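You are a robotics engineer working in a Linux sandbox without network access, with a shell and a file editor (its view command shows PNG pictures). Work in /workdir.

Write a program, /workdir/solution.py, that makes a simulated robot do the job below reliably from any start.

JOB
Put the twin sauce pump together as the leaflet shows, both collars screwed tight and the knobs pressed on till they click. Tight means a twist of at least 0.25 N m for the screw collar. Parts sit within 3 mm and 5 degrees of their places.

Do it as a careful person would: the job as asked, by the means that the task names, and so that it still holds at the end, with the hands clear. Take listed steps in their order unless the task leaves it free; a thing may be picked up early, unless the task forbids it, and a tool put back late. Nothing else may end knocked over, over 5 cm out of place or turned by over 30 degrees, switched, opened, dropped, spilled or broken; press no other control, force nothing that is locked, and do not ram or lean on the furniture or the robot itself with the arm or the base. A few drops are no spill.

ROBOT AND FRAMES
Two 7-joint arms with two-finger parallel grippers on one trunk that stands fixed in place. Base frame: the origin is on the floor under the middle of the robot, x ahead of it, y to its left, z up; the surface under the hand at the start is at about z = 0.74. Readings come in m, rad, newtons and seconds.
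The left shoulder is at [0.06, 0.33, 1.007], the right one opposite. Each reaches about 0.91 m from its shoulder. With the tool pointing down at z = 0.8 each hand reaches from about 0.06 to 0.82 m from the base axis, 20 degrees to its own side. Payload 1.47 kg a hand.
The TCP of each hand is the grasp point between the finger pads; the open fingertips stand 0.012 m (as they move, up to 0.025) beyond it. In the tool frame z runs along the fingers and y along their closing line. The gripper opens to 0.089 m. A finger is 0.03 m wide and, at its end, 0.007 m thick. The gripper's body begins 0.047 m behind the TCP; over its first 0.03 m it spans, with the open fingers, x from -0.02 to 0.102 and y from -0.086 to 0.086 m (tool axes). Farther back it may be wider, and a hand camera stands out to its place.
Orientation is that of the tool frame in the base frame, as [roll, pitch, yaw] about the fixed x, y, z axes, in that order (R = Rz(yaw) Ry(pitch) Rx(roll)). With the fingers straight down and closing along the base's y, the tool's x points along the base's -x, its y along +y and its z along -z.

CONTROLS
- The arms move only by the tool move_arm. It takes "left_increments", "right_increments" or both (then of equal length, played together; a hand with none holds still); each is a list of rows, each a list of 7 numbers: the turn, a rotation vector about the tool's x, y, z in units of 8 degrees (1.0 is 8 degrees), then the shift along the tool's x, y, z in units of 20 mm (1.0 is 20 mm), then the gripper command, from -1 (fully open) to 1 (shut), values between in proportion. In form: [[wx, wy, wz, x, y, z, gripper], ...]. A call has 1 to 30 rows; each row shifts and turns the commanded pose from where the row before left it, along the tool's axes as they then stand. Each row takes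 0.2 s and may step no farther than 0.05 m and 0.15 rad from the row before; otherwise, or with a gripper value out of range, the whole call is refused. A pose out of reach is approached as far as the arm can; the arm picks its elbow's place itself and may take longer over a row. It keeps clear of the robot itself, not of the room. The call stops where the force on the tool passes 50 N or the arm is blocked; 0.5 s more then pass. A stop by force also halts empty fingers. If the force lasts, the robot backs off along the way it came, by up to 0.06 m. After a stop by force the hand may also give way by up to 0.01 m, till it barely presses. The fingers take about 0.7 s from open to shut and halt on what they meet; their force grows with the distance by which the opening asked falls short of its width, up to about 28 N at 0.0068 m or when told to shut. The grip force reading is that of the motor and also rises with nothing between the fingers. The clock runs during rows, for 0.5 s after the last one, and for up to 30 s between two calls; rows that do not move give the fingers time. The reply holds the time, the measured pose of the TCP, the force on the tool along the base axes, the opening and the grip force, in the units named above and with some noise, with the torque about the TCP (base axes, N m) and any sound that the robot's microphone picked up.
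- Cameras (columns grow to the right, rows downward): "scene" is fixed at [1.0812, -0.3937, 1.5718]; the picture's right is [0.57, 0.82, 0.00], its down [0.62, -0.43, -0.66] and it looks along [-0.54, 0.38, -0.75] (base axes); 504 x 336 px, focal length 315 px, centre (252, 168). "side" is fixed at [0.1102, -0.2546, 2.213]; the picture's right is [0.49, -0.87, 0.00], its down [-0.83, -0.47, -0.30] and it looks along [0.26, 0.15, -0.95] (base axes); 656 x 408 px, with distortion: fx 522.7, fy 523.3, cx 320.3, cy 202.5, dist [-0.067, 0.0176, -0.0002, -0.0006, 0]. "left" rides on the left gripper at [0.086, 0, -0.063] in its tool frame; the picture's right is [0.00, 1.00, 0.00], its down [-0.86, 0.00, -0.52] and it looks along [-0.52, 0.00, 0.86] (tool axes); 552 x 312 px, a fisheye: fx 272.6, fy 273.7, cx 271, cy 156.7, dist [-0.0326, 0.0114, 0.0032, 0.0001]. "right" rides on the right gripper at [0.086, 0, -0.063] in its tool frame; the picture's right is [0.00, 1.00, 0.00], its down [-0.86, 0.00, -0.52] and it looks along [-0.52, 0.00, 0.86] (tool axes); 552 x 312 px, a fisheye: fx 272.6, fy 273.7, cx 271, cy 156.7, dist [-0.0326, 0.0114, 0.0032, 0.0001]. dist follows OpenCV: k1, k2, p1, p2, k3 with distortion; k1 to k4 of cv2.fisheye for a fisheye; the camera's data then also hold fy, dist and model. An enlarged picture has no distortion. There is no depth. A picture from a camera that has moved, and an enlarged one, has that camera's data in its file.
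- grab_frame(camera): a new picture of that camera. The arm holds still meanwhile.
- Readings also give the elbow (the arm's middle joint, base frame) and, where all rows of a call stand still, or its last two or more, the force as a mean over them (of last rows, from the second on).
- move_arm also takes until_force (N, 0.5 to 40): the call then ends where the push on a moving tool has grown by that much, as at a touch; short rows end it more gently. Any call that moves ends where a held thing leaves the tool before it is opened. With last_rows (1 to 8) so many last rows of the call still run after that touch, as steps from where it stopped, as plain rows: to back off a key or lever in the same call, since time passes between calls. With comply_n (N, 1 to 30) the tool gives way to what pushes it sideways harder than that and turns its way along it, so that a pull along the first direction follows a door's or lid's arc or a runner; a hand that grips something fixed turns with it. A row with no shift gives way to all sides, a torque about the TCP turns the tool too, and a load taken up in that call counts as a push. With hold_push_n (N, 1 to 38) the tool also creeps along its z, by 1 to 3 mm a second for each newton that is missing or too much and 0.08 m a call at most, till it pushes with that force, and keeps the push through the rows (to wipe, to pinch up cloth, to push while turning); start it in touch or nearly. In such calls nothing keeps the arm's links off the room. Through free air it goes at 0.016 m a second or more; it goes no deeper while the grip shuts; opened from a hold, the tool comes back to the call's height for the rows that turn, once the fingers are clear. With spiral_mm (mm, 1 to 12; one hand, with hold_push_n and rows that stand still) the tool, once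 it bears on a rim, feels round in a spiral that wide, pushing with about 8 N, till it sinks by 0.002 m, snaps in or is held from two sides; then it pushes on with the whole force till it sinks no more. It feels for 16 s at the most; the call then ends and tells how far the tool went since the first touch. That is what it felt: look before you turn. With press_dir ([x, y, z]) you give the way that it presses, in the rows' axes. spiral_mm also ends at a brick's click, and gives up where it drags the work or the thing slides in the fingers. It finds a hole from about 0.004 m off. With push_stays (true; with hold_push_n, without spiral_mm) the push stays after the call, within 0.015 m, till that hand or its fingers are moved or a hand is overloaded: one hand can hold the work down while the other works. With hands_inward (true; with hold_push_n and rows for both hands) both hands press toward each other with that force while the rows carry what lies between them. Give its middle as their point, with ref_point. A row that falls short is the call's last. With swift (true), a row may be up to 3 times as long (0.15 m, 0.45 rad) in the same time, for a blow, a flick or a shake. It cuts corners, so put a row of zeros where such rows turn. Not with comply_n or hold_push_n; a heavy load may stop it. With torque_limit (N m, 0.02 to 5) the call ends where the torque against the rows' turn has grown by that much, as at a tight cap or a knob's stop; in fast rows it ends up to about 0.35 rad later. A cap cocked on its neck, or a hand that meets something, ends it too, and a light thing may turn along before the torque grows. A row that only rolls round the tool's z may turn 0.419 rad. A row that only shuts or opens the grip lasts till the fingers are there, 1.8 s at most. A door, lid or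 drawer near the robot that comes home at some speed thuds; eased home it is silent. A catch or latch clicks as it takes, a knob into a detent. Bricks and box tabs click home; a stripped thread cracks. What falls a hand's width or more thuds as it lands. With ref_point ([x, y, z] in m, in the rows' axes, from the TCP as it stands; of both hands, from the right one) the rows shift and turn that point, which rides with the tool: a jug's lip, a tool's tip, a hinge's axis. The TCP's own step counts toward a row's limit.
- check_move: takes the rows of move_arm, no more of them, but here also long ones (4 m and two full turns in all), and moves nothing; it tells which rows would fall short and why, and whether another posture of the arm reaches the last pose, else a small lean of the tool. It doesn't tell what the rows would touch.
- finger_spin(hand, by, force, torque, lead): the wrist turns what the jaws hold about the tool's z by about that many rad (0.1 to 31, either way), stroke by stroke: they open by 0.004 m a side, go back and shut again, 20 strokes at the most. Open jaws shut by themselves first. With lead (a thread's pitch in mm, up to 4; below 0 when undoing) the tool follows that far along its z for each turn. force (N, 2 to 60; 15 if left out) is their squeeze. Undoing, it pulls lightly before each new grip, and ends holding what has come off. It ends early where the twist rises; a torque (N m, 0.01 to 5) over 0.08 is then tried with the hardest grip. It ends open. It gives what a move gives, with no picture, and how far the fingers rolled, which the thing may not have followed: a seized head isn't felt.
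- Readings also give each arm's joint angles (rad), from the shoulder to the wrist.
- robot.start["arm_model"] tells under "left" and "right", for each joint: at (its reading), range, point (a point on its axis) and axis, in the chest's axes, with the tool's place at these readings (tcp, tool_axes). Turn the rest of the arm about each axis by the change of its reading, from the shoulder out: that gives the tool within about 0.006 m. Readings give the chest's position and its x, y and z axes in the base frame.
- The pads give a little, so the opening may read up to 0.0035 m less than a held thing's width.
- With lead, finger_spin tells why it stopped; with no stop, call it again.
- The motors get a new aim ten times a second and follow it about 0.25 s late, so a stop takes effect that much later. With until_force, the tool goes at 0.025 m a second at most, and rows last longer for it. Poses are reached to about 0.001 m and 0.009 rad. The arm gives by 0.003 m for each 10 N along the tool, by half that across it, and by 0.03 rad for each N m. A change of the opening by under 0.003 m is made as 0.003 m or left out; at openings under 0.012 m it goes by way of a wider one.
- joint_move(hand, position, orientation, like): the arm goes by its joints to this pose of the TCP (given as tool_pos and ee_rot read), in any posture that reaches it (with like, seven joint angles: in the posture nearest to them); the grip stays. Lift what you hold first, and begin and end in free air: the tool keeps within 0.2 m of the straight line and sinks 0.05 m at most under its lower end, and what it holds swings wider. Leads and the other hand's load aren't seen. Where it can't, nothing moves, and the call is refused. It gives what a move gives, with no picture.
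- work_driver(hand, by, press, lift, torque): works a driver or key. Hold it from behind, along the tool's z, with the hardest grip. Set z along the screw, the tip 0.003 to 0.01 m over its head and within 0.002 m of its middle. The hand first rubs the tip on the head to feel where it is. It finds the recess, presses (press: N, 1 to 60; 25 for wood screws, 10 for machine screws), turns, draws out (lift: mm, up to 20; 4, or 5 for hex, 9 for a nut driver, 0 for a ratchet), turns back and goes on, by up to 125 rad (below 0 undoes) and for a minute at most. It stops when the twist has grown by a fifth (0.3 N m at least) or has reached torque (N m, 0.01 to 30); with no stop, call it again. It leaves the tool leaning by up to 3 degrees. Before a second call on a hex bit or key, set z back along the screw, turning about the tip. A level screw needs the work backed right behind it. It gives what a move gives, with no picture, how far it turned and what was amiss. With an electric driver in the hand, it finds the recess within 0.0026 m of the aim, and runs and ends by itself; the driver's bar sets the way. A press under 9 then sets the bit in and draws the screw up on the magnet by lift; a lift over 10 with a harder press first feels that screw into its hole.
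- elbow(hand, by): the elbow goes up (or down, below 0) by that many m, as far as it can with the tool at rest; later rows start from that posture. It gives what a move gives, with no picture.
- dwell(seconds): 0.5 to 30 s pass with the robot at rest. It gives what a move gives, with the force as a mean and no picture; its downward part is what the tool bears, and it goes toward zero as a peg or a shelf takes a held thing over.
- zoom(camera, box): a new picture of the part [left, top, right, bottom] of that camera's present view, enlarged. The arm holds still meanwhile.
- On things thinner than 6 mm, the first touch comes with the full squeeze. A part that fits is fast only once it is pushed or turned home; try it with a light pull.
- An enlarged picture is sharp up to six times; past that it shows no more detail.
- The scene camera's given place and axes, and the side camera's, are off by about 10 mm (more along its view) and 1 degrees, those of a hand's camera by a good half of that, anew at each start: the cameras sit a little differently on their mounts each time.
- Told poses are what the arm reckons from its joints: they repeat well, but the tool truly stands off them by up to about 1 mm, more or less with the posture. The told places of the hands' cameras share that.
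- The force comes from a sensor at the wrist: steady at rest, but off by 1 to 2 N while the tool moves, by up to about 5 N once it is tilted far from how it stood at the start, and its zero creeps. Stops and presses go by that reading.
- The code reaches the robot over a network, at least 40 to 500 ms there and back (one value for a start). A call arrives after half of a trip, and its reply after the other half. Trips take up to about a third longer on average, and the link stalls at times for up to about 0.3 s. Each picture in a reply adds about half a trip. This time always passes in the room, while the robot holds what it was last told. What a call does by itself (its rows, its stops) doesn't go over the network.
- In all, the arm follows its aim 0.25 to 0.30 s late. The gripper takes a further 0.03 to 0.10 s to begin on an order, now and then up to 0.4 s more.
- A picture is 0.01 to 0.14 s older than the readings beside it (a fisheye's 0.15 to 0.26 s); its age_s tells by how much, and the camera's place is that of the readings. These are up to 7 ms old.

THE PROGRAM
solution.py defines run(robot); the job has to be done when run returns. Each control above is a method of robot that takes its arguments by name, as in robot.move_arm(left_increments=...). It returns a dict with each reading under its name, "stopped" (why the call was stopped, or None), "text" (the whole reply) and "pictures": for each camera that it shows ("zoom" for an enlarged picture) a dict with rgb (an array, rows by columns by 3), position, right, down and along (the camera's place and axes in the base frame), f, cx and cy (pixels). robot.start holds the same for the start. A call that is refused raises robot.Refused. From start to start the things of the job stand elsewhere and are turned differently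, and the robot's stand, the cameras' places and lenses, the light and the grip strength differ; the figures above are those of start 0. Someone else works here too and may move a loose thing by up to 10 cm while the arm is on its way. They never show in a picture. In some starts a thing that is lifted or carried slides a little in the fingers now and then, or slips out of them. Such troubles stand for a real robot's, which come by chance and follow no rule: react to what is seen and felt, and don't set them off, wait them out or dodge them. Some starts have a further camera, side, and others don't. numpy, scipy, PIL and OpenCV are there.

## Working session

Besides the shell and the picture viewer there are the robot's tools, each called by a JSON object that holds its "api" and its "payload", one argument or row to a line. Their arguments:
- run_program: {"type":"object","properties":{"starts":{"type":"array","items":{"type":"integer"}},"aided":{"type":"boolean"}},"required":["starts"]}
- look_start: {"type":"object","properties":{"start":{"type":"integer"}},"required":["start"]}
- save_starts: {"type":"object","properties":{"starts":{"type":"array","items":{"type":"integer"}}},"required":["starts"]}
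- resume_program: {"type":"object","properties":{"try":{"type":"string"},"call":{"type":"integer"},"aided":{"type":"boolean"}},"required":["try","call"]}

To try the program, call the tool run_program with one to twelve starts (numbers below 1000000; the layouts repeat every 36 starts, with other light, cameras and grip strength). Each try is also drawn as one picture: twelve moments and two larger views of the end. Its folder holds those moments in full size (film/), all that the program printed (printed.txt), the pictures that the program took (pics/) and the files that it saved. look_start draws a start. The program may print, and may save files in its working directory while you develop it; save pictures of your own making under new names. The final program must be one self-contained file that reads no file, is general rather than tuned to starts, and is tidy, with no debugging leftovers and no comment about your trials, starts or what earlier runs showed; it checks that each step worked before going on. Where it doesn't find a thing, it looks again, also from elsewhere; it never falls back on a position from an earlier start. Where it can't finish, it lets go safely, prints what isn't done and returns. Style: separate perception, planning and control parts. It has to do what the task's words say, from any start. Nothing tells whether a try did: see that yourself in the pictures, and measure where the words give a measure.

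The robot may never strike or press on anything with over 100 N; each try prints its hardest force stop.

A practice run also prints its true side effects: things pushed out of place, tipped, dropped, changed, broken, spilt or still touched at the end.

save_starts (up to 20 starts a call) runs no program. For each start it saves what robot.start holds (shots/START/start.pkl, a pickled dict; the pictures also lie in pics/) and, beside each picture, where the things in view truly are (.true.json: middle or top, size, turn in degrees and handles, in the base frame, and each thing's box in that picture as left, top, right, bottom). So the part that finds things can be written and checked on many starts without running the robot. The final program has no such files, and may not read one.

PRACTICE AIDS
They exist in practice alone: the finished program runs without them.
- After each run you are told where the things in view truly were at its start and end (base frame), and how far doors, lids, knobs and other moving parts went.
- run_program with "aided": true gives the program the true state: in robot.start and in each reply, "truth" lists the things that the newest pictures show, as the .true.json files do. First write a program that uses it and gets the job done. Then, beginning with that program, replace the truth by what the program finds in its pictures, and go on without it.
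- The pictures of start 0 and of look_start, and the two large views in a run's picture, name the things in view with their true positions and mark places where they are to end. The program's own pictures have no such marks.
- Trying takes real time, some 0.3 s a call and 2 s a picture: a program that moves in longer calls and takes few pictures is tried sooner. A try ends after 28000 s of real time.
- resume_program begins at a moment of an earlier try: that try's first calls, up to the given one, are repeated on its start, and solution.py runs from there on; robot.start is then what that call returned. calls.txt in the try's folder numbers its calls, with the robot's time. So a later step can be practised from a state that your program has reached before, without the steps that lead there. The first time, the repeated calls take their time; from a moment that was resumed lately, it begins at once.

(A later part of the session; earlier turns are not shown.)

```bash
cd /workdir; cat src/f_find.py src/f_findany.py src/g_scene.py
```

```text
# ======================================================================================
# Perception: finding things on the table
# ======================================================================================

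LIKE_FROM_AFAR = 0.55
RACK_PLACES = {BALL: [(0, 0, 21)], SPRING: [(50, 0, 5)], PLUNGER: [(100, 0, 5)], BARREL: [(157.2, 0, 5)]}


def has_colour(kind, tints):
    tolerance = 0.11 + 0.4 * np.hypot(*np.subtract(kind.colour[:2], GREY[:2]))
    right = np.linalg.norm(tints[..., :2] - kind.colour[:2], axis=-1) < tolerance
    return right & (tints[..., 2] > kind.colour[2]) & (tints[..., 2] < kind.colour[3])


def colour_share(kind, pose, pictures):
    """The share of the thing's skin that shows its colour."""
    tints = np.vstack([picture.colours(transform(pose, kind.skin[:, :3])) for picture in pictures])
    return has_colour(kind, tints).sum() / max(len(tints), 8)


def likeness(kind, pose, pictures, blockers=NO_PRISMS):
    """From 0 to 1: how well edges and colour bear out that the thing is there."""
    return np.sqrt(support(kind.standing, pose, pictures, blockers, 0.8 * MM) * colour_share(kind, pose, pictures))


class TableMap:
    """Pictures laid flat over the table at any height; edges at that height coincide in all of them."""
    CELL = 3 * MM

    def __init__(self, pictures, bounds, height):
        self.pictures, self.bounds, self.height = pictures, bounds, height
        self.corner = bounds[0] - 0.03
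        self.shape = tuple(((bounds[1] - bounds[0] + 0.06) / self.CELL).astype(int))
        cells = np.moveaxis(np.indices(self.shape), 0, -1)
        self.points = np.dstack([self.corner + cells * self.CELL, np.full(self.shape, height)])
        self.levels = {}

    def level(self, z):
        """The pictures' mean edge field at a height over the table; x runs down the rows, y along them."""
        if z not in self.levels:
            size, total, count = (2 * self.shape[1], 2 * self.shape[0]), 0, 0
            plane = np.array([[0, 0.5, -0.25], [0.5, 0, -0.25], [0, 0, 0]]) * self.CELL
            for picture in self.pictures:
                lens = np.c_[picture.focal * np.eye(3, 2), (*(picture.centre - 0.5), 1)]
                warp = lens @ picture.pose[:3, :3].T @ (plane + np.outer((*self.corner, self.height + z) - picture.eye, UP))
                rgb, free = (cv2.warpPerspective(image, warp, size, flags=cv2.INTER_LINEAR | cv2.WARP_INVERSE_MAP)
                             for image in (picture.rgb, picture.free))
                free = cv2.erode(free, np.ones((5, 5)))[..., None]
                total, count = total + edge_field(rgb, 0.8) * free, count + free
            mean = cv2.GaussianBlur(total / (count + 0.5), (0, 0), 0.8)
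            self.levels[z] = cv2.resize(mean, self.shape[::-1], interpolation=cv2.INTER_AREA)
        return self.levels[z]

    def scores(self, kind, yaw):
        """For each cell: how well the level edges of a thing standing there at this yaw are borne out."""
        edges = kind.edges[(np.abs(kind.edges[:, 5]) < 0.01) & (kind.edges[:, 2] > 1 * MM)]
        edges = edges[::len(edges) // 60 + 1]
        normals = np.cross(UP, edges[:, 3:6]) @ turn(UP, yaw).T
        offsets = (edges[:, :3] @ turn(UP, yaw).T + edges[:, 9:] * normals)[:, :2] / self.CELL
        total = np.zeros(self.shape + (2,), np.float32)
        for offset, z, direction in zip(np.round(offsets).astype(int), edges[:, 2], doubled(normals[:, 1::-1])):
            target = tuple(slice(max(-o, 0), n - max(o, 0)) for o, n in zip(offset, self.shape))
            source = tuple(slice(max(o, 0), n - max(-o, 0)) for o, n in zip(offset, self.shape))
            total[target] += cv2.multiply(self.level(round(z / (2 * MM)) * 2 * MM)[source], (*direction, 0, 0))
        return total.sum(2) / len(edges)

    def candidates(self, kind, taken, count=30):
        """Likely poses for the kind, the best first, outside the prisms that are taken."""
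        size = np.linalg.norm(kind.edges[:, :2], axis=1).mean()
        yaws = np.arange(0, 2 * np.pi / kind.symmetry, 1.3 * self.CELL / size) if kind.symmetry else [0.0]
        best, best_yaw = np.full(self.shape, -1.0), np.zeros(self.shape)
        for yaw in np.linspace(-0.3, 0.3, 25) if kind is LEAFLET else yaws:
            scores = self.scores(kind, yaw)
            best_yaw[scores > best], best = yaw, np.maximum(best, scores)
        off_table = ((self.points[..., :2] < self.bounds[0]) | (self.points[..., :2] > self.bounds[1])).any(2)
        best[off_table | (prism_distance(taken, self.points) < 0)] = -1
        peaks = np.argwhere((best == cv2.dilate(best, np.ones((5, 5)))) & (best > 0.02))
        peaks = peaks[np.argsort(-best[tuple(peaks.T)])][:count]
        return [upright(self.points[tuple(peak)], best_yaw[tuple(peak)]) for peak in peaks]


def settle(kind, pose, pictures, blockers=NO_PRISMS, extent=3 * MM):
    """Fits a thing that stands upright at a known height near the pose."""
    swing = 1.5 * extent / np.linalg.norm(kind.edges[:, :2], axis=1).mean() if kind.symmetry else 0
    pose = search(kind.standing, pose, pictures, (extent, extent, 0, 0, 0, swing), extent / 4, blockers=blockers)
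    return refine(kind.standing, pose, pictures, (extent, extent, 0, 0, 0, swing), 1.2 * MM, blockers=blockers)


def find(kind, table_map, known, count):
    """Up to count things of the kind that are not among the known ones."""
    pictures, blockers = table_map.pictures, prisms_of(known)
    racks = [thing for thing in known if thing.kind is RACK]
    poses = [rack.pose @ frame(np.multiply(place, MM)) for rack in racks for place in RACK_PLACES.get(kind, ())]
    poses += table_map.candidates(kind, blockers)
    rated = []
    for pose in [pose for pose in poses if colour_share(kind, pose, pictures) > 0.3][:count + (12 if kind is SPRING else 6)]:
        pose = settle(kind, pose, pictures, blockers)
        rating = likeness(kind, pose, pictures, blockers)
        if rating > LIKE_FROM_AFAR:
            on_its_post = kind is BALL and pose[2, 3] > table_map.height + 3 * MM
            rated.append((rating + 0.25 * on_its_post, Thing(kind, pose)))
    found = []
    for _, thing in sorted(rated, key=lambda pair: -pair[0]):
        others = [other for other in known + found if other.kind is not RACK or kind is RACK]
        if prism_distance(prisms_of(others), thing.position[None] * (1, 1, 0))[0] > 5 * MM:
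            found.append(thing)
    return found[:count]


def find_stand(picture, table):
    """The stand's rough pose, from one picture of a camera that is not calibrated yet; or None."""
    best, best_rating = None, 0.5
    poses = TableMap([picture], table, TABLE_HEIGHT).candidates(STAND, NO_PRISMS, 3)
    for pose in poses + [pose @ upright((0, 2 * 42.7 * MM, 0), np.pi) for pose in poses]:
        pose = search(STAND.standing, pose, [picture], (18 * MM, 18 * MM, 27 * MM, 0, 0, 3 * DEG), 4.5 * MM)
        pose = refine(STAND.standing, pose, [picture], [5 * MM] * 3 + [1 * DEG] * 3, 4 * MM)
        rating = likeness(STAND, pose, [picture])
        if rating > best_rating:
            best, best_rating = upright((*pose[:2, 3], TABLE_HEIGHT), yaw_of(pose)), rating
    return best


# ======================================================================================
# Perception: finding parts that fell, in whatever pose they lie
# ======================================================================================

SIGHT_LINES = sphere_round(150).astype(np.float32)
SQUARE_TURNS = Rotation.create_group("O").as_matrix()


@functools.cache
def sketches(kind, count=40):
    """For each line of sight: points and tangents of the outline, as many for each."""
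    views = [np.hstack(kind.all_round.seen_from(kind.middle + 0.35 * sight)) for sight in SIGHT_LINES]
    return np.array([view[np.linspace(0, len(view) - 1, count).round().astype(int)] for view in views], np.float32)


class Relief:
    """The height of what is known to stand on the table."""
    CELL = 2 * MM

    def __init__(self, bounds, height, prisms):
        self.corner = bounds[0] - 0.1
        cells = np.moveaxis(np.indices(((bounds[1] - bounds[0] + 0.2) / self.CELL).astype(int)), 0, -1)
        ground = np.dstack([self.corner + cells * self.CELL, np.zeros(cells.shape[:2])])
        self.heights = np.full(cells.shape[:2], height, np.float32)
        for prism in prisms[np.argsort(prisms[:, 6])]:
            self.heights[prism_distance([prism], ground) < -1 * MM] = prism[6]

    def at(self, points):
        cells = np.clip(((points[..., :2] - self.corner) / self.CELL + 0.5).astype(int), 0, np.array(self.heights.shape) - 1)
        return self.heights[cells[..., 0], cells[..., 1]]


class Clues:
    """One picture prepared for rating many poses at once."""
    DIRECTIONS = 12

    def __init__(self, picture, relief):
        self.picture = picture
        field = picture.edges(1.0)
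        angles = np.linspace(0, 2 * np.pi, self.DIRECTIONS, endpoint=False)
        strength = np.linalg.norm(field, axis=2)
        self.gaps = np.array([cv2.distanceTransform(((strength < 0.2) | (field @ (np.cos(a), np.sin(a)) < 0.85 * strength)).astype(np.uint8),
                                                    cv2.DIST_L2, 3) for a in angles]) / picture.focal
        pixels = np.moveaxis(np.indices(picture.free.shape)[::-1, 1::3, 1::3], 0, -1)
        rays = np.dstack([(pixels - picture.centre + 0.5) / picture.focal, np.ones(pixels.shape[:2])]) @ picture.pose[:3, :3].T
        backdrop = np.zeros(pixels.shape[:2], np.float32)
        for z in np.arange(relief.heights.min(), relief.heights.max(), 3 * MM):
            backdrop[relief.at(picture.eye + rays * (z - picture.eye[2]) / np.minimum(rays[..., 2:], -0.1)) >= z] = z
        self.backdrop = np.where(picture.free > 0, cv2.resize(backdrop, picture.free.shape[::-1], interpolation=cv2.INTER_NEAREST), np.inf)
        self.tints = {}

    def look(self, points):
        """The points in the camera's axes, their pixels, and whether nothing known hides them."""
        local = transform(np.linalg.inv(self.picture.pose).astype(np.float32), points)
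        pixels = local[..., :2] * (self.picture.focal / np.maximum(local[..., 2:], 0.01)) + self.picture.centre.astype(np.float32)
        columns, rows = (np.clip(pixels[..., i].astype(np.int32), 0, size - 1) for i, size in enumerate(self.backdrop.shape[::-1]))
        return local, (rows, columns), points[..., 2] > self.backdrop[rows, columns] - 6 * MM

    def colour(self, kind, points):
        """Whether each point shows, and whether it shows the kind's colour."""
        if kind not in self.tints:
            match = has_colour(kind, self.picture.tints(self.picture.rgb)).astype(np.uint8)
            self.tints[kind] = cv2.morphologyEx(match, cv2.MORPH_CLOSE, np.ones((7, 7))) > 0
        _, pixels, shown = self.look(points)
        return shown, shown & self.tints[kind][pixels]

    def outline(self, kind, poses, tolerance):
        """Whether each sample of the outline shows, and how near it lies to an edge of its direction."""
        rotations = poses[:, :3, :3]
        sight = np.einsum("nji,nj->ni", rotations, self.picture.eye - transform(poses, kind.middle[None])[:, 0]).astype(np.float32)
        sketch = sketches(kind)[(sight @ SIGHT_LINES.T).argmax(1)]
        local, pixels, shown = self.look(transform(poses, sketch[..., :3]))
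        tangents = sketch[..., 3:] @ (rotations.transpose(0, 2, 1) @ self.picture.pose[:3, :3].astype(np.float32))
        across, down = (tangents[..., i] * local[..., 2] - local[..., i] * tangents[..., 2] for i in (0, 1))
        direction = (np.arctan2(across, -down) * (self.DIRECTIONS / np.pi) + self.DIRECTIONS + 0.5).astype(np.int32) % self.DIRECTIONS
        return shown, shown / (1 + (self.gaps[(direction, *pixels)] * local[..., 2] / np.float32(tolerance)) ** 2)


class Hunt:
    """Breeds poses of a part, from guesses all over the pictured area, until they fit the pictures."""

    def __init__(self, pictures, bounds, height, blockers):
        self.pictures, self.bounds, self.height, self.blockers = pictures, bounds, height, blockers
        self.relief = Relief(bounds, height, blockers)
        self.clues = [Clues(picture, self.relief) for picture in pictures]
        self.random = np.random.default_rng(0)

    def ratings(self, kind, poses, tolerance):
        ratings = []
        for batch in np.array_split(poses.astype(np.float32), len(poses) // 2000 + 1):
            flesh = transform(batch, kind.flesh[:20].astype(np.float32))
            ratings.append(share([clues.outline(kind, batch, tolerance) for clues in self.clues]) * self.plausibility(kind, flesh))
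        return np.concatenate(ratings)

    def plausibility(self, kind, flesh):
        """Near 1 where the points have the kind's colour and do not reach into anything known."""
        in_the_open = (flesh[..., 2] > self.relief.at(flesh) - 1.5 * MM).mean(1)
        return np.sqrt(share([clues.colour(kind, flesh) for clues in self.clues])) * in_the_open ** 2

    def guesses(self, kind, count):
        """Poses that rest on what is known, round places that show the kind's colour in all pictures."""
        places = self.random.uniform((*self.bounds[0], 2 * MM), (*self.bounds[1], min(2 * np.ptp(kind.hull, axis=0))), (400000, 3))
        places[:, 2] += self.relief.at(places)
        shown, right = np.sum([clues.colour(kind, places.astype(np.float32)) for clues in self.clues], 0)
        places = places[(shown > 1) & (right > 0.6 * shown)]
        if not len(places):
            return np.zeros((0, 4, 4))
        odds = np.where(self.relief.at(places) < self.height + 1 * MM, 4.0, 1.0)
        places = self.random.choice(places, count, p=odds / odds.sum())
        sway = self.random.normal(size=(count, 3)) * self.random.choice([0.03, 0.1, 0.3], (count, 1))
        rotations = turn(UP, self.random.uniform(0, 2 * np.pi, count)) @ rotation_matrix(sway) @ self.random.choice(SQUARE_TURNS, count)
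        poses = frame(places, rotations if kind is not BALL else np.eye(3)) @ frame(-self.random.choice(kind.flesh, count))
        rim = transform(poses, np.vstack([kind.flesh[:20], *(body.rim[::6] for body in kind.bodies)]))
        return raised(poses, (self.relief.at(rim) - rim[..., 2]).max(1))

    def best_poses(self, kind):
        poses, size = self.guesses(kind, 60000), np.linalg.norm(kind.flesh - kind.middle, axis=1).mean()
        if not len(poses):
            return poses
        for step, kept in zip(np.geomspace(6 * MM, 0.8 * MM, 12), np.geomspace(500, 12, 12).astype(int)):
            poses = poses[np.argsort(-self.ratings(kind, poses, step))]
            niches = np.c_[transform(poses, kind.middle[None])[:, 0, :2] / (0.6 * size), 1.2 * poses[:, :3, 2]].round()
            parents = poses[np.sort(np.unique(niches, axis=0, return_index=True)[1])[:kept]]
            changes = step * self.random.normal(size=(30 + 1200 // kept, 6)) * self.random.uniform(0.1, 1.2, (30 + 1200 // kept, 1))
            changes[:, 3:] *= (kind is not BALL) / size
            variants = np.vstack([nudge(changes), frame(rotation=SQUARE_TURNS if kind is not BALL else np.eye(3)[None])])
            poses = (parents[:, None] @ frame(kind.middle) @ variants @ frame(-kind.middle)).reshape(-1, 4, 4)
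        return parents

    def fits(self, kind):
        """Poses in which a part of the kind may well lie there."""
        poses = np.array([fit_freely(kind, pose, self.pictures, self.blockers) for pose in self.best_poses(kind)]).reshape(-1, 4, 4)
        return list(poses[self.plausibility(kind, transform(poses, kind.flesh).astype(np.float32)) > 0.5]) if len(poses) else []


def share(findings):
    """The share of good samples among those that show in several pictures; less if too few show."""
    shown, good = np.sum([(shown.mean(1), good.mean(1)) for shown, good in findings], 0)
    return good / np.maximum(shown + 0.3, 2)


def fit_freely(kind, pose, pictures, blockers):
    spread = [2 * MM] * 3 + [4 * DEG * (kind is not BALL)] * 3
    return refine(kind.all_round, pose, pictures, spread, 2 * MM, pose @ frame(kind.middle), blockers)


def fit_steady(kind, pose, pictures, blockers):
    """Fits the part as lying on the steady side that is nearest to facing down."""
    sides = kind.steady_sides @ pose[:3, :3].T if kind is not BALL else -UP[None]
    down, middle = sides[sides[:, 2].argmin()], frame(Thing(kind, pose).middle)
    tipped = turn(unit(np.cross(down, -UP)), np.arccos(np.clip(-down[2], -1, 1)))
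    pose = middle @ frame(rotation=tipped @ pose[:3, :3]) @ frame(-kind.middle)
    return refine(kind.all_round, pose, pictures, (2 * MM, 2 * MM, 2 * MM, 0, 0, 4 * DEG * (kind is not BALL)), 2 * MM, middle, blockers)


# ======================================================================================
# Perception: close looks, and what is known of the scene
# ======================================================================================

INVENTORY = {STAND: 1, LEAFLET: 1, RED_TUB: 1, BROWN_TUB: 1, RACK: 2, TRAY: 1,
             LID: 2, BARREL: 2, COLLAR: 2, KNOB: 2, BALL: 2, PLUNGER: 2, SPRING: 2}
CLEAR_SUPPORT, FAINT_SUPPORT = 0.48, 0.3
STEADY_BONUS = 0.04  # Added to the share of its edges that a steady pose is borne out by.


def locate_held(shape, expected, pads, picture):
    """The pose of the part in the fingers; it may have slid or pivoted between the pads."""
    slid = search(shape, expected, [picture], (8 * MM, 0, 12 * MM, 0, 12 * DEG, 0), 1 * MM, about=pads)
    spread = (1.5 * MM, 0.5 * MM, 1.5 * MM, 0.4 * DEG, 2 * DEG, 0.4 * DEG)
    fits = [refine(shape, pose, [picture], spread, about=pads) for pose in (expected, slid)]
    ratings = [support(shape, pose, [picture]) for pose in fits]
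    return fits[int(ratings[1] > ratings[0] + 0.08)]


def locate_seated(kind, seat, pictures, blockers):
    """The pose of a part that was let go at its seat, where it may have stuck higher up; or None."""
    spin = 2 * DEG * (kind.symmetry > 0)
    stuck = search(kind.standing, raised(seat, 4 * MM), pictures, (3 * MM, 3 * MM, 8 * MM, 0, 0, spin), 0.8 * MM, blockers=blockers)
    spread = (1 * MM, 1 * MM, 1 * MM, 1 * DEG, 1 * DEG, spin)
    fits = [refine(kind.standing, pose, pictures, spread, blockers=blockers) for pose in (seat, stuck)]
    ratings = [support(kind.standing, pose, pictures, blockers, 0.8 * MM) for pose in fits]
    return fits[int(ratings[1] > ratings[0] + 0.08)] if max(ratings) > FAINT_SUPPORT else None


def lies_in_barrel(kind, barrel, picture):
    """Judged from overhead: the ball gleams where the dark inlet was, and the spring's top coil is bright."""
    pose = settle(BARREL, barrel.pose, [picture])

    def colours(radius, z):
        return sample(picture.rgb, picture.project(transform(pose, ring(radius, z)[:, :3])))

    if kind is BALL:
        return colours(1, 48)[:, 1].mean() > 0.85 * colours(5.5, 48)[:, 1].mean()
    coil = np.max([colours(radius, 87.2)[:, 0] for radius in np.arange(7.6, 10.7, 0.3)], 0)
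    return np.median(coil) > 0.65 * colours(15.5, 108)[:, 0].mean()


def in_view(thing, picture, blockers):
    return len(Outline(thing.kind.standing, thing.pose, picture, blockers)) > 0.3 * len(thing.kind.edges)


class Scene:
    """The table and the things on it."""

    def __init__(self, pictures):
        self.table = find_table(pictures, TABLE_HEIGHT)
        self.height = TABLE_HEIGHT
        self.things = []

    def all(self, kind):
        return [thing for thing in self.things if thing.kind is kind]

    def loose(self, kind):
        return [thing for thing in self.all(kind) if not thing.assembled]

    def missing(self):
        return {kind: count - len(self.all(kind)) for kind, count in INVENTORY.items() if len(self.all(kind)) < count}

    def prisms(self, without=None):
        """The table, the wall along its left edge and the things; until they are known, all the room they may take."""
        middle, half = self.table.mean(0), np.diff(self.table, axis=0)[0] / 2
        room = [(*middle, 0, *half, 0, self.height), (0, self.table[1, 1] + 1, 0, 2, 1, 0, 3)]
        if not self.all(LEAFLET):
            room += [(*middle, 0, *half, 0.02, self.height + 0.13), (self.table[1, 0], middle[1], 0, 0.22, 0.28, 0, self.height + 0.26)]
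        return np.vstack([room, self.blockers(without)])

    def ceiling(self):
        """The height up to which loose things stand; any of them may have been moved since it was seen."""
        loose = [thing for thing in self.things if not thing.assembled and thing.kind is not LEAFLET]
        return self.height + max((prism[6] for thing in loose for prism in thing.kind.prisms), default=0)

    def blockers(self, thing):
        return prisms_of(other for other in self.things if other is not thing)

    def free_spots(self, radius, near):
        """Places on the table with that much room round them, the nearest first."""
        spots = np.array(list(itertools.product(*(np.arange(low + radius, high - radius, 0.04) for low, high in self.table.T), [self.height])))
        spots = spots[prism_distance(prisms_of(self.things), spots) > radius]
        return spots[np.argsort(np.linalg.norm(spots - near, axis=1))]

    def update(self, pictures):
        """Forgets the loose things that the pictures show to be gone, and looks whether what is missing stands anywhere."""
        for thing in [thing for thing in self.things if thing.stands and not thing.assembled and thing.kind is not LEAFLET]:
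            blockers = self.blockers(thing)
            views = [picture for picture in pictures if in_view(thing, picture, blockers)]
            if len(views) > 1:
                thing.pose = settle(thing.kind, thing.pose, views, blockers)
                if likeness(thing.kind, thing.pose, views, blockers) < LIKE_FROM_AFAR - 0.08:
                    self.things.remove(thing)
        table_map = TableMap(pictures, self.table, self.height)
        for kind, count in self.missing().items():
            self.things += find(kind, table_map, self.things, count)

    def glimpses(self, kind, pictures):
        """What may be a part of the kind, lying anyhow; the likeliest first."""
        blockers, found = prisms_of(self.things), []
        poses = Hunt(pictures, self.table, self.height, blockers).fits(kind)
        for pose in sorted(poses, key=lambda pose: -evidence(kind.all_round, pose, pictures, blockers)):
            thing = Thing(kind, pose)
            if (support(kind.all_round, pose, pictures, blockers, 0.8 * MM) > FAINT_SUPPORT
                    and all(np.linalg.norm(thing.middle - other.middle) > kind.radius for other in found)):
                found.append(thing)
        return found

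    def recognise(self, thing, pictures):
        """Finds how a part truly lies, from close pictures; forgets it if it is not there."""
        kind, blockers = thing.kind, self.blockers(thing)
        bounds = thing.middle[:2] + np.array([[-1], [1]]) * (kind.radius + 15 * MM)
        poses = [fit_freely(kind, thing.pose, pictures, blockers), *Hunt(pictures, bounds, self.height, blockers).fits(kind)]
        rated = [(evidence(kind.all_round, pose, pictures, blockers), pose) for pose in poses]
        for _, pose in sorted(rated, key=lambda pair: -pair[0])[:4]:
            steady = fit_steady(kind, pose, pictures, blockers)
            rated.append((evidence(kind.all_round, steady, pictures, blockers, STEADY_BONUS), steady))
        thing.pose = max(rated, key=lambda pair: pair[0])[1]
        if kind is SPRING and thing.pose[2, 2] < 0:
            thing.pose = thing.pose @ SPRING_END_FOR_END
        if support(kind.all_round, thing.pose, pictures, blockers, 0.8 * MM) < CLEAR_SUPPORT:
            self.things.remove(thing)
        elif thing.foot < self.height + 2 * MM:
            thing.pose = raised(thing.pose, self.height - thing.foot)

    def confirm(self, thing, picture, least_support):
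        """Fits the thing anew in a close picture, and tells whether it is there."""
        blockers, fits = self.blockers(thing), [thing.pose]
        if thing.stands:
            fits = [settle(thing.kind, thing.pose, [picture], blockers, extent * MM) for extent in ((3,) if thing.assembled else (2, 6))]
        if not thing.assembled:
            spread = (1 * MM, 1 * MM, 0.7 * MM, 0, 0, 0 if thing.stands else 1.5 * DEG)
            fits = [refine(thing.shape, pose, [picture], spread, 2 * MM, frame(thing.middle), blockers) for pose in fits]
        ratings = [support(thing.shape, pose, [picture], blockers, 0.8 * MM) for pose in fits]
        if max(ratings) > least_support:
            thing.pose = fits[np.argmax(ratings)]
        return max(ratings) > least_support
```

```bash
cd /workdir; sed -n 62,105p src/b_robot.py; sed -n 1,78p src/c_things.py
```

```text
        bearing = np.arctan2(offset[:, 1], offset[:, 0])
        joints = np.tile([0, 0.3, 0, 1.6, 0, 1.2, 0], (len(poses), 1))
        joints[:, 0] = -self.outward * bearing
        joints[:, 6] = wrap(self.outward * (yaw_of(poses) - bearing))
        for _ in range(16):
            points, axes, tool = self.forward(joints)
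            reach = unit(points[:, 4] - self.shoulder)
            level = unit(np.cross(UP, reach))
            normal = level * np.cos(swivel) + self.outward * np.cross(reach, level) * np.sin(swivel)
            error = np.c_[poses[:, :3, 3] - tool[:, :3, 3],
                          0.3 * rotation_vector(poses[:, :3, :3] @ tool[:, :3, :3].transpose(0, 2, 1)),
                          0.3 * ((self.shoulder - points[:, 3]) * normal).sum(1)]
            elbow = (np.cross(axes, points[:, 3:4] - points) * normal[:, None]).sum(2) * (np.arange(7) < 3)
            jacobian = np.dstack([np.cross(axes, tool[:, None, :3, 3] - points), 0.3 * axes, 0.3 * elbow])
            damped = jacobian @ jacobian.transpose(0, 2, 1) + 1e-4 * np.eye(7)
            step = np.linalg.solve(damped, jacobian @ error[..., None])[..., 0]
            joints = joints + step * np.minimum(1, 0.5 / (np.abs(step).max(1, keepdims=True) + 1e-12))
            joints[:, 6] = wrap(joints[:, 6])
        return joints, (np.linalg.norm(error[:, :6], axis=1) < 0.5 * MM) & (self.slack(joints) > 0.05)

    def slack(self, joints):
        """The least angle that is left to any joint's limit."""
        return np.minimum(joints - self.limits[:, 0], self.limits[:, 1] - joints).min(-1)

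    def stretch(self, poses):
        """How much farther the wrist could get from the shoulder at these poses, at best."""
        axis = poses[..., :3, 2]
        offset = poses[..., :3, 3] - 0.247 * axis - self.shoulder
        along = (offset * axis).sum(-1)
        return self.span - np.hypot(along, np.linalg.norm(np.cross(offset, axis), axis=-1) - 0.076)

    def link_spheres(self, joints):
        """Centres and radii of spheres that cover the upper arm, the forearm and the wrist."""
        points, axes, _ = self.forward(joints)
        shoulder, upper, elbow, wrist = (points[..., i, :] for i in (0, 2, 3, 4))
        forearm = axes[..., 4, :] * np.sign(((elbow - wrist) * axes[..., 4, :]).sum(-1, keepdims=True))
        elbow_side, wrist_side = self.outward * axes[..., 3, :], self.outward * axes[..., 5, :]
        spheres = [((shoulder + upper) / 2, 0.055), (upper - 0.2 * (upper - shoulder), 0.055), (elbow, 0.055),
                   (elbow + 0.06 * elbow_side, 0.05), (wrist + 0.31 * forearm + 0.04 * elbow_side, 0.05),
                   (wrist + 0.23 * forearm, 0.05), (wrist + 0.15 * forearm, 0.05),
                   (wrist + 0.07 * forearm + 0.04 * wrist_side, 0.05), (wrist, 0.05), (wrist + 0.06 * wrist_side, 0.045)]
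        return np.stack([centre for centre, _ in spheres], -2), np.array([radius for _, radius in spheres])


# ======================================================================================
# Models: the things on the table, drawn in mm with the origin at the middle of the foot
# ======================================================================================
# An edge sample is a row of: point (3), tangent (3), facing (3), swell (1).
# It shows only while its facing does not point toward the camera.
# A swell moves the point sideways onto the outline of a round body.

def line(start, end, facing=(0, 0, 0), swell=0.0, count=None):
    start, end = np.array([start, end]) * MM
    count = count or int(np.clip(np.linalg.norm(end - start) / (6 * MM), 1, 16))
    return np.c_[start + np.linspace(0.08, 0.92, count)[:, None] * (end - start),
                 np.tile([*unit(end - start), *facing, swell * MM], (count, 1))]


def rectangle(length, width, z, facing=0, x=0, y=0, rounding=0.0):
    """Half length and half width; facing is 1 to show the far side, -1 the near side, 0 both."""
    corners = np.array([(-1, -1, 0), (1, -1, 0), (1, 1, 0), (-1, 1, 0)]) * (length, width, 0) + (x, y, z)
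    return np.vstack([line(start, end, facing * np.cross(unit(end - start), UP), facing * rounding)
                      for start, end in zip(corners, np.roll(corners, -1, axis=0))])


def ring(radius, z, facing=0, x=0, count=32):
    outward = ring_round(UP, count)
    return np.c_[(radius * outward + (x, 0, z)) * MM, np.cross(UP, outward), facing * outward, np.zeros(count)]


def shaft(radius, start, end, count=None):
    return np.vstack([line(start, end, swell=side * radius, count=count) for side in (-1, 1)])


def hoop(radius, z, wire, facing=0):
    edges = np.vstack([ring(radius, z, facing)] * 2)
    edges[:, 9] = np.repeat([wire, -wire], len(edges) // 2) * MM
    return edges


def globe(radius, z):
    return np.array([[0, 0, z * MM, *tangent, 0, 0, 0, radius * MM] for tangent in ring_round(UP, 32)])


def box(length, width, top, x=0, y=0):
    return np.array([x, y, 0, length, width, 0, top]) * MM


def post(radius, top, x=0, y=0):
    return np.array([x, y, 0, 0, 0, radius, top]) * MM


def coil(radius, bottom, top, turns, wire):
    angles = np.linspace(0, 2 * np.pi * turns, 20 * turns)
    path = np.c_[radius * np.cos(angles), radius * np.sin(angles), np.linspace(bottom, top, len(angles))] * MM
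    return np.vstack([np.c_[path, unit(np.gradient(path, axis=0)), np.tile((0, 0, 0, side * wire * MM), (len(path), 1))] for side in (-1, 1)])


INSIDE = -100  # The offset of a profile's corners that lie on no surface.


class Body:
    """A solid: an anticlockwise profile of offsets and heights, swept round a rectangle of half length and half width."""

    def __init__(self, *profile, length=0, width=0, pose=np.eye(4)):
        self.profile, self.core, self.pose = np.array(profile) * MM, np.array([length, width]) * MM, pose
        sides = np.diff(self.profile, axis=0, prepend=self.profile[-1:], append=self.profile[:1])
        sharp = (unit(sides[1:]) * unit(sides[:-1])).sum(1) < 0.5
        contours = [(rectangle(length + offset, width + offset, z) if length else ring(offset, z, count=int(np.clip(1.3 * offset, 12, 32))), crease)
                    for (offset, z), crease in zip(profile, sharp) if offset != INSIDE]
        contours += [(shaft(offset, (x, y, bottom), (x, y, top)), False) for (offset, bottom), (next_offset, top) in zip(profile, profile[1:])
                     for x, y in set(itertools.product((-length, length), (-width, width))) if offset == next_offset and top > bottom + 5]
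        edges = np.vstack([rows for rows, _ in contours])
        self.edges = np.c_[transform(pose, edges[:, :3]), edges[:, 3:6] @ pose[:3, :3].T, edges[:, 6:]]
        self.creases = np.concatenate([np.full(len(rows), crease) for rows, crease in contours])
        self.rim = self.edges[self.edges[:, 9] == 0, :3]

    def distance(self, points):
        local = transform(np.linalg.inv(self.pose), points)
        offset = corner_distance(*np.moveaxis(np.abs(local[..., :2]) - self.core, -1, 0))
        return polygon_distance(self.profile.astype(np.float32), np.stack([offset, local[..., 2]], -1).astype(np.float32))
```

```bash
cd /workdir; cat src/h_motion.py src/i_grasp.py src/j_relay.py
```

```text
# ======================================================================================
# Planning: postures, routes and viewpoints
# ======================================================================================

SWIVELS = np.array([0.0, 0.35, 0.7, 1.0, -0.35])
LINK_MARGIN = 15 * MM
TRAVEL_MARGIN = 20 * MM


@dataclass(frozen=True)
class Space:
    """The room as one arm meets it."""
    kinematics: Kinematics
    prisms: np.ndarray
    other_arm: np.ndarray  # Spheres.
    floor: float  # The least height to travel at.

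    def widened(self, margin):
        return replace(self, prisms=self.prisms + (0, 0, 0, 0, 0, margin, 0))

    def including(self, prisms):
        return replace(self, prisms=np.vstack([self.prisms, prisms]))

    def clearance(self, centres, radii):
        low, high = centres.reshape(-1, 3).min(0), centres.reshape(-1, 3).max(0)
        reach = self.prisms[:, 3:6].sum(1, keepdims=True) + 0.12
        near = ((self.prisms[:, :2] + reach > low[:2]) & (self.prisms[:, :2] - reach < high[:2])).all(1)
        return (prism_distance(self.prisms[near & (self.prisms[:, 6] > low[2] - 0.12)], centres) - radii).min(-1)

    def gap_to_other_arm(self, centres, radii):
        others = self.other_arm[self.other_arm[:, 3] > 0.01]
        apart = (cdist(centres.reshape(-1, 3), others[:, :3]) - others[:, 3]).min(1)
        return (apart.reshape(centres.shape[:-1]) - radii).min(-1) - 0.02

    def hand_clearance(self, poses, spheres):
        return self.clearance(transform(poses, spheres[:, :3]), spheres[:, 3])

    def hover_clearance(self, poses, spheres):
        centres, radii = transform(poses, spheres[:, :3]), spheres[:, 3]
        return np.minimum(self.clearance(centres, radii), (centres[..., 2] - radii).min(-1) - self.floor)

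    def arm_clearance(self, joints):
        links = self.kinematics.link_spheres(joints)
        return np.minimum(self.clearance(*links), self.gap_to_other_arm(*links))

    def postures(self, paths):
        """For short paths of poses, one a row: the best joint angles along each, and their cost."""
        count, length = paths.shape[:2]
        joints, cost = np.zeros((count, length, 7)), np.full(count, np.inf)
        stretch = self.kinematics.stretch(paths).min(1)
        within = np.flatnonzero(stretch > 8 * MM)
        for swivel in SWIVELS:
            within = within[cost[within] > 0.4 * abs(swivel)]
            if not len(within):
                break
            tried, reached = self.kinematics.inverse(paths[within].reshape(-1, 4, 4), swivel)
            tried = tried.reshape(-1, length, 7)
            gap, slack = self.arm_clearance(tried).min(1), self.kinematics.slack(tried).min(1)
            smooth = np.abs(np.diff(tried, axis=1)).max((1, 2), initial=0) < 1.5
            price = 0.4 * abs(swivel) + 2 * shortfall(gap, 0.07) ** 2 + shortfall(slack, 0.35)
            better = reached.reshape(-1, length).all(1) & smooth & (gap > LINK_MARGIN) & (price < cost[within])
            joints[within[better]], cost[within[better]] = tried[better], price[better]
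        return joints, cost + shortfall(stretch, 0.035)

    def travel_clearance(self, joints, spheres):
        poses = self.kinematics.forward(joints)[2]
        to_other_arm = self.gap_to_other_arm(transform(poses, spheres[:, :3]), spheres[:, 3])
        return np.minimum.reduce([self.hover_clearance(poses, spheres), to_other_arm, self.arm_clearance(joints)])

    def is_free(self, first, last, spheres):
        """Whether the joints can go evenly from one posture to the other."""
        joints = np.linspace(first, last, 8 + int(np.abs(last - first).max() / 0.06))
        places = self.kinematics.forward(joints)[2][:, :3, 3]
        detour = np.linalg.norm(places - np.linspace(places[0], places[-1], len(places)), axis=1).max()
        if detour > 0.16 or places[:, 2].min() < places[[0, -1], 2].min() - 0.04:
            return False
        gaps = self.travel_clearance(joints, spheres)
        return gaps.min() > min(TRAVEL_MARGIN, gaps[[0, -1]].min() - 2 * MM)

    def route(self, first, last, spheres):
        """Postures that lead from the first to the last through free air, or None."""
        if self.is_free(first, last, spheres):
            return [last]
        nodes = np.vstack([first, last, self.waypoints(first, last, spheres)])
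        lengths = np.linalg.norm((nodes[:, None] - nodes) * [1, 1, 1, 1, 0.5, 0.5, 0.2], axis=-1) + 0.3
        checked = set()
        for _ in range(400):
            distance, towards = dijkstra(lengths, indices=1, return_predecessors=True)
            if np.isinf(distance[0]):
                break
            chain = [0]
            while chain[-1] != 1:
                chain.append(towards[chain[-1]])
            for a, b in zip(chain, chain[1:]):
                if (a, b) not in checked and not self.is_free(nodes[a], nodes[b], spheres):
                    lengths[a, b] = lengths[b, a] = 0
                    break
                checked.add((a, b))
            else:
                return list(nodes[chain[1:]])
        return None

    def waypoints(self, first, last, spheres):
        """Free postures above both ends of a route, drawn in toward the shoulder by various amounts."""
        poses = []
        for end in self.kinematics.forward(np.array([first, last]))[2]:
            inward = unit((self.kinematics.shoulder + (0.2, -0.15 * self.kinematics.outward, 0) - end[:3, 3]) * (1, 1, 0))
            for rise, pull, spin in itertools.product((0.03, 0.08, 0.16, 0.26), (0, 0.06, 0.16), (0, -1.5, 1.5)):
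                poses.append(frame(end[:3, 3] + rise * UP + pull * inward, turn(UP, spin) @ end[:3, :3]))
        joints, cost = self.postures(np.array(poses)[:, None])
        joints = joints[np.isfinite(cost), 0]
        return joints[self.travel_clearance(joints, spheres) > TRAVEL_MARGIN] if len(joints) else joints

    def viewpoint(self, target, yaw, lean, distance):
        """The posture nearest to the wished one from which the camera sees the target, past open fingers."""
        changes = np.array(list(itertools.product(np.arange(-60, 61, 15), (-8, 0, 8, 16, 24), (0.8, 0.9, 1, 1.2))))
        rotations = pointing_down(yaw + changes[:, 0] * DEG, lean + changes[:, 1] * DEG)
        sight = CAMERA_POSE[:3, 3] + distance * changes[:, 2:] * (turn(LEFT, 10 * DEG - CAMERA_PITCH) @ UP)
        poses = frame(target - (rotations @ sight[..., None])[..., 0], rotations)
        joints, cost = self.postures(poses[:, None])
        cost += np.abs(changes - (0, 0, 1)) @ (1 / 40, 1 / 20, 4)
        cost[self.travel_clearance(joints[:, 0], gripper_spheres(FULL_OPENING)) < TRAVEL_MARGIN] = np.inf
        return joints[cost.argmin(), 0] if np.isfinite(cost.min()) else None

    def overhead(self, target, near):
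        """A posture, like the near one, in which the camera stands straight over the target."""
        stances = np.array(list(itertools.product(np.arange(0, 360, 20) * DEG, (0, 0.2, 0.4, 0.6), (0.13, 0.16, 0.19))))
        rotations = pointing_down(stances[:, 0], stances[:, 1])
        poses = frame(target + stances[:, 2:] * UP - rotations @ CAMERA_POSE[:3, 3], rotations)
        joints, cost = self.postures(poses[:, None])
        cost += np.linalg.norm(joints[:, 0] - near, axis=1)
        cost[self.travel_clearance(joints[:, 0], gripper_spheres(0.04)) < TRAVEL_MARGIN] = np.inf
        return joints[cost.argmin(), 0] if np.isfinite(cost.min()) else None


def shortfall(value, wanted):
    """0 where the value is at least the wanted one, rising to 1 as it falls to zero."""
    return np.clip(1 - value / wanted, 0, 1)


# ======================================================================================
# Planning: grasps
# ======================================================================================

LEANS = np.array([0, 10, 20, 30, 40, -10, -20]) * DEG
HEADING_STEP = 10 * DEG
LONGEST_STROKE = 150 * DEG
FINGER_GAPS = np.array([9, 4.5]) * MM
ROOM_COSTS = ((1.2 * MM, np.inf), (3.5 * MM, 2.0), (7 * MM, 0.6))  # The cost of having less room beside the fingers.
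LIFTS = np.array([0.05, 0.07, 0.09, 0.11, 0.135, 0.16, 0.2, 0.24])
WAY_IN = 50 * MM


@dataclass(frozen=True, eq=False)
class Hold:
    """One way to have a part between the pads, told in the part's frame."""
    kind: Kind
    tool: np.ndarray
    way: np.ndarray  # The direction from which the hand comes.
    width: float
    cost: float

    def spheres(self, opening):
        """Spheres that cover the hand and the part, in the tool frame."""
        return np.vstack([gripper_spheres(opening), place_spheres(self.kind.husk, np.linalg.inv(self.tool))])


@dataclass
class Approach:
    """The way to a pose of the hand: from a hover posture to a ready pose, and from there straight in."""
    hold: Hold
    hand: np.ndarray
    way: np.ndarray
    hover: np.ndarray
    opening: float
    cost: float
    lift: float = 0.0  # Lifted by this much, hand and part are clear to travel.
    stroke: float = 0.0  # How far the hand is free to turn clockwise.

    @property
    def ready(self):
        return frame(WAY_IN * self.way) @ self.hand

    @property
    def part(self):
        return self.hand @ np.linalg.inv(self.hold.tool)

    def moved(self, motion):
        return replace(self, hand=motion @ self.hand, way=motion[:3, :3] @ self.way)


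@dataclass
class Leg:
    """Where one arm takes a part, and where it brings it."""
    side: str
    pick: Approach
    place: Approach

    @property
    def cost(self):
        return self.pick.hold.cost + self.pick.cost + self.place.cost


@dataclass
class Plan:
    thing: Thing
    seat: Seat
    legs: list

    @property
    def cost(self):
        return sum(leg.cost for leg in self.legs)


@functools.cache
def fitting_holds(kind):
    """The holds in which a part can be fitted. A leaning hand takes it near the pads' low corner."""
    handling, holds = HANDLING[kind], []
    for (x, y, heading), lean in itertools.product(handling.sites, LEANS):
        aside = np.clip(30 * MM * np.sin(lean), -7 * MM, 7 * MM)
        height = handling.lowest + (15 * MM - abs(aside)) * abs(np.sin(lean))
        rotation = pointing_down(heading, lean)
        tool = frame((x, y, height) - rotation @ (-aside, 0, fingertip(handling.width)), rotation)
        cost = (lean / 0.6) ** 2 * (1 if lean > 0 else 5) + 0.3 * (x != 0) + 0.4 * (kind is LID) * abs(np.cos(heading))
        holds.append(Hold(kind, tool, UP, handling.width, cost))
    return holds


def like_turns(kind):
    """The turns that leave a part the same, clockwise."""
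    turns = upright(yaw=-np.arange(0, 2 * np.pi - 0.01, 2 * np.pi / kind.symmetry if kind.symmetry else HEADING_STEP))
    return np.vstack([turns, turns @ SPRING_END_FOR_END]) if kind is SPRING else turns


def openings(width):
    return np.minimum(width + 2 * FINGER_GAPS, FULL_OPENING)


def finger_room(space, hands, width):
    """The cost of the room that the fingers have at each pose, and their best opening for going in or coming out."""
    costs = np.zeros((len(FINGER_GAPS), len(hands)))
    for cost, opening in zip(costs, openings(width)):
        spheres = gripper_spheres(opening)
        for margin, price in ROOM_COSTS:
            cost[(cost == 0) & (space.widened(margin).hand_clearance(hands, spheres) < 0)] = price
    costs[1] += 0.05
    return costs.min(0), openings(width)[costs.argmin(0)]


def slant_cost(space, own, hands, ways, width):
    """The cost of going in at a slant; the space lacks the part's own prisms."""
    spheres = gripper_spheres(openings(width)[1])
    gap = np.minimum.reduce([space.hand_clearance(hands, np.vstack([spheres, gripper_spheres(width)])),
                             space.hand_clearance(frame(WAY_IN / 2 * ways) @ hands, spheres),
                             space.including(own).hand_clearance(frame(WAY_IN * ways) @ hands, spheres)])
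    return np.where(gap > 1.5 * MM, shortfall(gap, 4 * MM) + (1 + hands[:, 2, 2]) + 2 * np.abs(hands[:, 2, 1]), np.inf)


def free_strokes(usable):
    """For each heading in each row: how far the hand can turn on clockwise through usable headings."""
    ahead = np.array([np.roll(usable, -k, axis=1) for k in range(round(LONGEST_STROKE / HEADING_STEP) + 1)])
    return (np.cumprod(ahead, axis=0).sum(0) - 1) * HEADING_STEP


def approaches(space, pose, holds, fitting=False, own=NO_PRISMS):
    """For each hold that allows one, the best approach to a part at the pose. Given its own prisms, it may lie anyhow."""
    kind, handling = holds[0].kind, HANDLING[holds[0].kind]
    levelled = pose if kind.symmetry else pose @ upright(yaw=np.arctan2(pose[2, 1], pose[2, 0]))
    parts = levelled @ like_turns(kind)
    hands = np.concatenate([parts @ hold.tool for hold in holds])
    ways = np.concatenate([parts[:, :3, :3] @ hold.way for hold in holds])
    hold_of, widths = (np.repeat(values, len(parts)) for values in (range(len(holds)), [hold.width for hold in holds]))
    opening, lift, stroke = np.zeros((3, len(hands)))
    cost = np.where((space.kinematics.stretch(hands) > 0) & (hands[:, 2, 2] < -0.2) & (np.abs(hands[:, 2, 1]) < 0.75), 0, np.inf)
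    for width in np.unique(widths[np.isfinite(cost)]):
        usable = np.isfinite(cost) & (widths == width)
        cost[usable], opening[usable] = finger_room(space, hands[usable], width)
        if len(own):
            cost[usable] += slant_cost(space, own, hands[usable], ways[usable], width)
    tops = np.stack([frame(WAY_IN * ways * (1, 1, 0)) @ hands, hands] if len(own) else [hands], 1)
    least_lift = handling.entry - handling.release + 40 * MM if fitting else 0
    for i in np.unique(hold_of[np.isfinite(cost)]):
        usable = np.flatnonzero(np.isfinite(cost) & (hold_of == i))
        gaps = space.including(own).hover_clearance(raised(tops[usable][:, :, None], LIFTS), holds[i].spheres(opening[usable].max()))
        clear = (gaps.min(1) > 22 * MM) & (LIFTS >= least_lift)
        lift[usable] = LIFTS[clear.argmax(1)]
        cost[usable[~clear.any(1)]] = np.inf
    usable, hovers = np.flatnonzero(np.isfinite(cost)), np.zeros((len(hands), 7))
    if len(usable):
        joints, posture_cost = space.postures(np.concatenate([raised(tops[usable], lift[usable, None]), hands[usable, None]], 1))
        hovers[usable], cost[usable] = joints[:, 0], cost[usable] + posture_cost
    if fitting and kind is COLLAR:
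        stroke = free_strokes(cost.reshape(len(holds), -1) < 2.5).ravel()
        cost += np.where(stroke > 25 * DEG, 3 * shortfall(stroke, LONGEST_STROKE), np.inf)
    best = cost.reshape(len(holds), -1).argmin(1) + len(parts) * np.arange(len(holds))
    return {hold: Approach(hold, hands[i], ways[i], hovers[i], opening[i], cost[i], lift[i], stroke[i])
            for hold, i in zip(holds, best) if np.isfinite(cost[i])}


def ways_to_fit(space, seat):
    return approaches(space, raised(seat.pose, HANDLING[seat.kind].release), fitting_holds(seat.kind), fitting=True)


def way_to_set_down(space, hold, spots):
    """An approach to the first of the spots that allows one, or None."""
    found = (approaches(space, upright(spot, yaw), [hold]) for spot in spots for yaw in np.arange(4) * 90 * DEG)
    return next((approach[hold] for approach in found if approach), None)


def direct_plan(spaces, things, seats):
    """The plan for one arm that is cheapest together with the best one that it leaves for the other seat; or None."""
    holds, best = fitting_holds(things[0].kind), {}
    for side, space in spaces.items():
        picks = {thing: approaches(space, thing.pose, holds, own=NO_PRISMS if thing.stands else thing.prisms) for thing in things}
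        places = {seat: ways_to_fit(space, seat) for seat in seats if any(picks.values())}
        for thing, seat, hold in itertools.product(things, places, holds):
            if hold in picks[thing] and hold in places[seat]:
                plan = Plan(thing, seat, [Leg(side, picks[thing][hold], places[seat][hold])])
                best[thing, seat] = min(plan, best.get((thing, seat), plan), key=lambda p: p.cost)

    def total(plan):
        rest = [other.cost for other in best.values() if other.thing is not plan.thing and other.seat is not plan.seat]
        return 1.01 * plan.cost + min(rest, default=100)
    return min(best.values(), key=total, default=None)


# ======================================================================================
# Planning: one hand takes a part up as it lies and hands it to the other
# ======================================================================================

PAD_PLACES = np.array(list(itertools.product((0, -10, 10), (12, 4, 22)))) * MM  # Aside of the pad's middle, and back from its tip.
MEETING_PLACES = np.array(list(itertools.product((0.34, 0.44), (0,), (1.03, 1.13))))
STAND_OFF = 90 * MM
HAND_GAP = 2.5 * MM


@functools.cache
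def pinches(kind):
    """Holds from all sides, in which the hand meets the part with its pads alone."""
    holds = []
    for site, closing, width in PINCHES[kind]:
        site, width = np.multiply(site, MM), width * MM
        shut, coming = gripper_spheres(width), swept(gripper_spheres(openings(width)[1]), -UP)
        sides = (closing, -closing) if kind.symmetry else (closing,)
        for along, across, (aside, depth) in itertools.product(ring_round(closing, 24), sides, PAD_PLACES):
            rotation = np.c_[np.cross(across, along), across, along]
            tool = frame(site - rotation @ (aside, 0, fingertip(width) - depth), rotation)
            if all((body_distance(kind.bodies, transform(tool, spheres[:, :3])) - spheres[:, 3]).min() > gap
                   for spheres, gap in ((shut, -1.2 * MM), (coming, 1 * MM))):
                cost = (abs(aside) + abs(depth - 12 * MM)) / 0.03 + np.linalg.norm(site - kind.middle) / 0.1
                holds.append(Hold(kind, tool, -along, width, cost))
    return holds


def swept(spheres, way):
    return np.vstack([spheres + (*(back * way), 0) for back in (0, 12 * MM, 30 * MM)])


def best_turn(pinch, hold):
    """The turn about the part that keeps a hand in the hold farthest from one in the pinch, and the gap between them."""
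    giver, taker = (np.vstack([place_spheres(gripper_spheres(each.width), each.tool),
                               swept(place_spheres(gripper_spheres(openings(each.width)[1]), each.tool), each.way)])
                    for each in (pinch, hold))
    turns = like_turns(hold.kind)
    gaps = [(cdist(giver[:, :3], transform(spin, taker[:, :3])) - giver[:, 3:] - taker[:, 3]).min() for spin in turns]
    return turns[np.argmax(gaps)], max(gaps)


def meeting(spaces, pick, place, spin):
    """Legs for the giving and the taking arm that meet in the air before the robot, or None."""
    (giver, giver_space), (taker, taker_space) = spaces
    tools, ways = (pick.hold.tool, spin @ place.hold.tool), (pick.hold.way, spin[:3, :3] @ place.hold.way)
    facing = axes_round(-giver_space.kinematics.outward * LEFT) @ axes_round(tools[0][:3, 2] - tools[1][:3, 2]).T
    rotations = turn(UP, np.array([[0], [-25], [25]]) * DEG) @ turn(LEFT, np.arange(10, 360, 30) * DEG) @ facing
    parts = frame(MEETING_PLACES[:, None, None], rotations).reshape(-1, 4, 4) @ frame(-(tools[0] + tools[1])[:3, 3] / 2)
    postures, cost = [], 0
    for space, approach, tool, way in zip((giver_space, taker_space), (pick, place), tools, ways):
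        paths = parts[:, None] @ frame(np.outer((STAND_OFF, 0), way)) @ tool
        joints, price = space.postures(paths)
        price[space.hover_clearance(paths, approach.hold.spheres(FULL_OPENING)).min(1) < 30 * MM] = np.inf
        postures.append(joints)
        cost += price + 0.15 * np.linalg.norm(joints[:, 1] - approach.hover, axis=1)
    for i in np.argsort(cost)[:min(4, np.isfinite(cost).sum())]:
        if (giver_space.route(pick.hover, postures[0][i, 1], pick.hold.spheres(pick.hold.width))
                and taker_space.route(postures[1][i, 1], place.hover, place.hold.spheres(place.hold.width))):
            offer, take = (Approach(hold, parts[i] @ tool, parts[i, :3, :3] @ way, hover, openings(hold.width)[1], 0.0)
                           for hold, tool, way, hover in zip((pick.hold, place.hold), tools, ways, (postures[0][i, 1], postures[1][i, 0])))
            return [Leg(giver, pick, offer), Leg(taker, take, place)]
    return None


def relay_plan(spaces, thing, seats):
    """A plan with a hand-over, for a part that no arm can both take up and fit; or None."""
    options = []
    for giver, taker in itertools.permutations(spaces):
        picks = approaches(spaces[giver], thing.pose, pinches(thing.kind), own=thing.prisms).values()
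        places = [(seat, place) for seat in seats if picks for place in ways_to_fit(spaces[taker], seat).values()]
        places.sort(key=lambda pair: pair[1].hold.cost + pair[1].cost)
        options += [(pick.hold.cost + pick.cost + place.hold.cost + place.cost, (giver, taker), seat, pick, place)
                    for pick in picks for seat, place in places[:5]]
    roomy = []
    for cost, sides, seat, pick, place in sorted(options, key=lambda option: option[0])[:800]:
        spin, gap = best_turn(pick.hold, place.hold)
        if gap > HAND_GAP:
            roomy.append((cost + 3 * shortfall(gap, 10 * MM), sides, seat, pick, place, spin))
        if len(roomy) == 60:
            break
    for _, sides, seat, *ends in sorted(roomy, key=lambda option: option[0])[:12]:
        if legs := meeting([(side, spaces[side]) for side in sides], *ends):
            return Plan(thing, seat, legs)
    return None


def make_plan(spaces_without, things, seats):
    """A plan that brings one of the things to one of the seats, or None."""
    plan = direct_plan(spaces_without(things[0] if len(things) == 1 else None), things, seats)
    for thing in things:
        plan = plan or relay_plan(spaces_without(thing), thing, seats)
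    return plan
```

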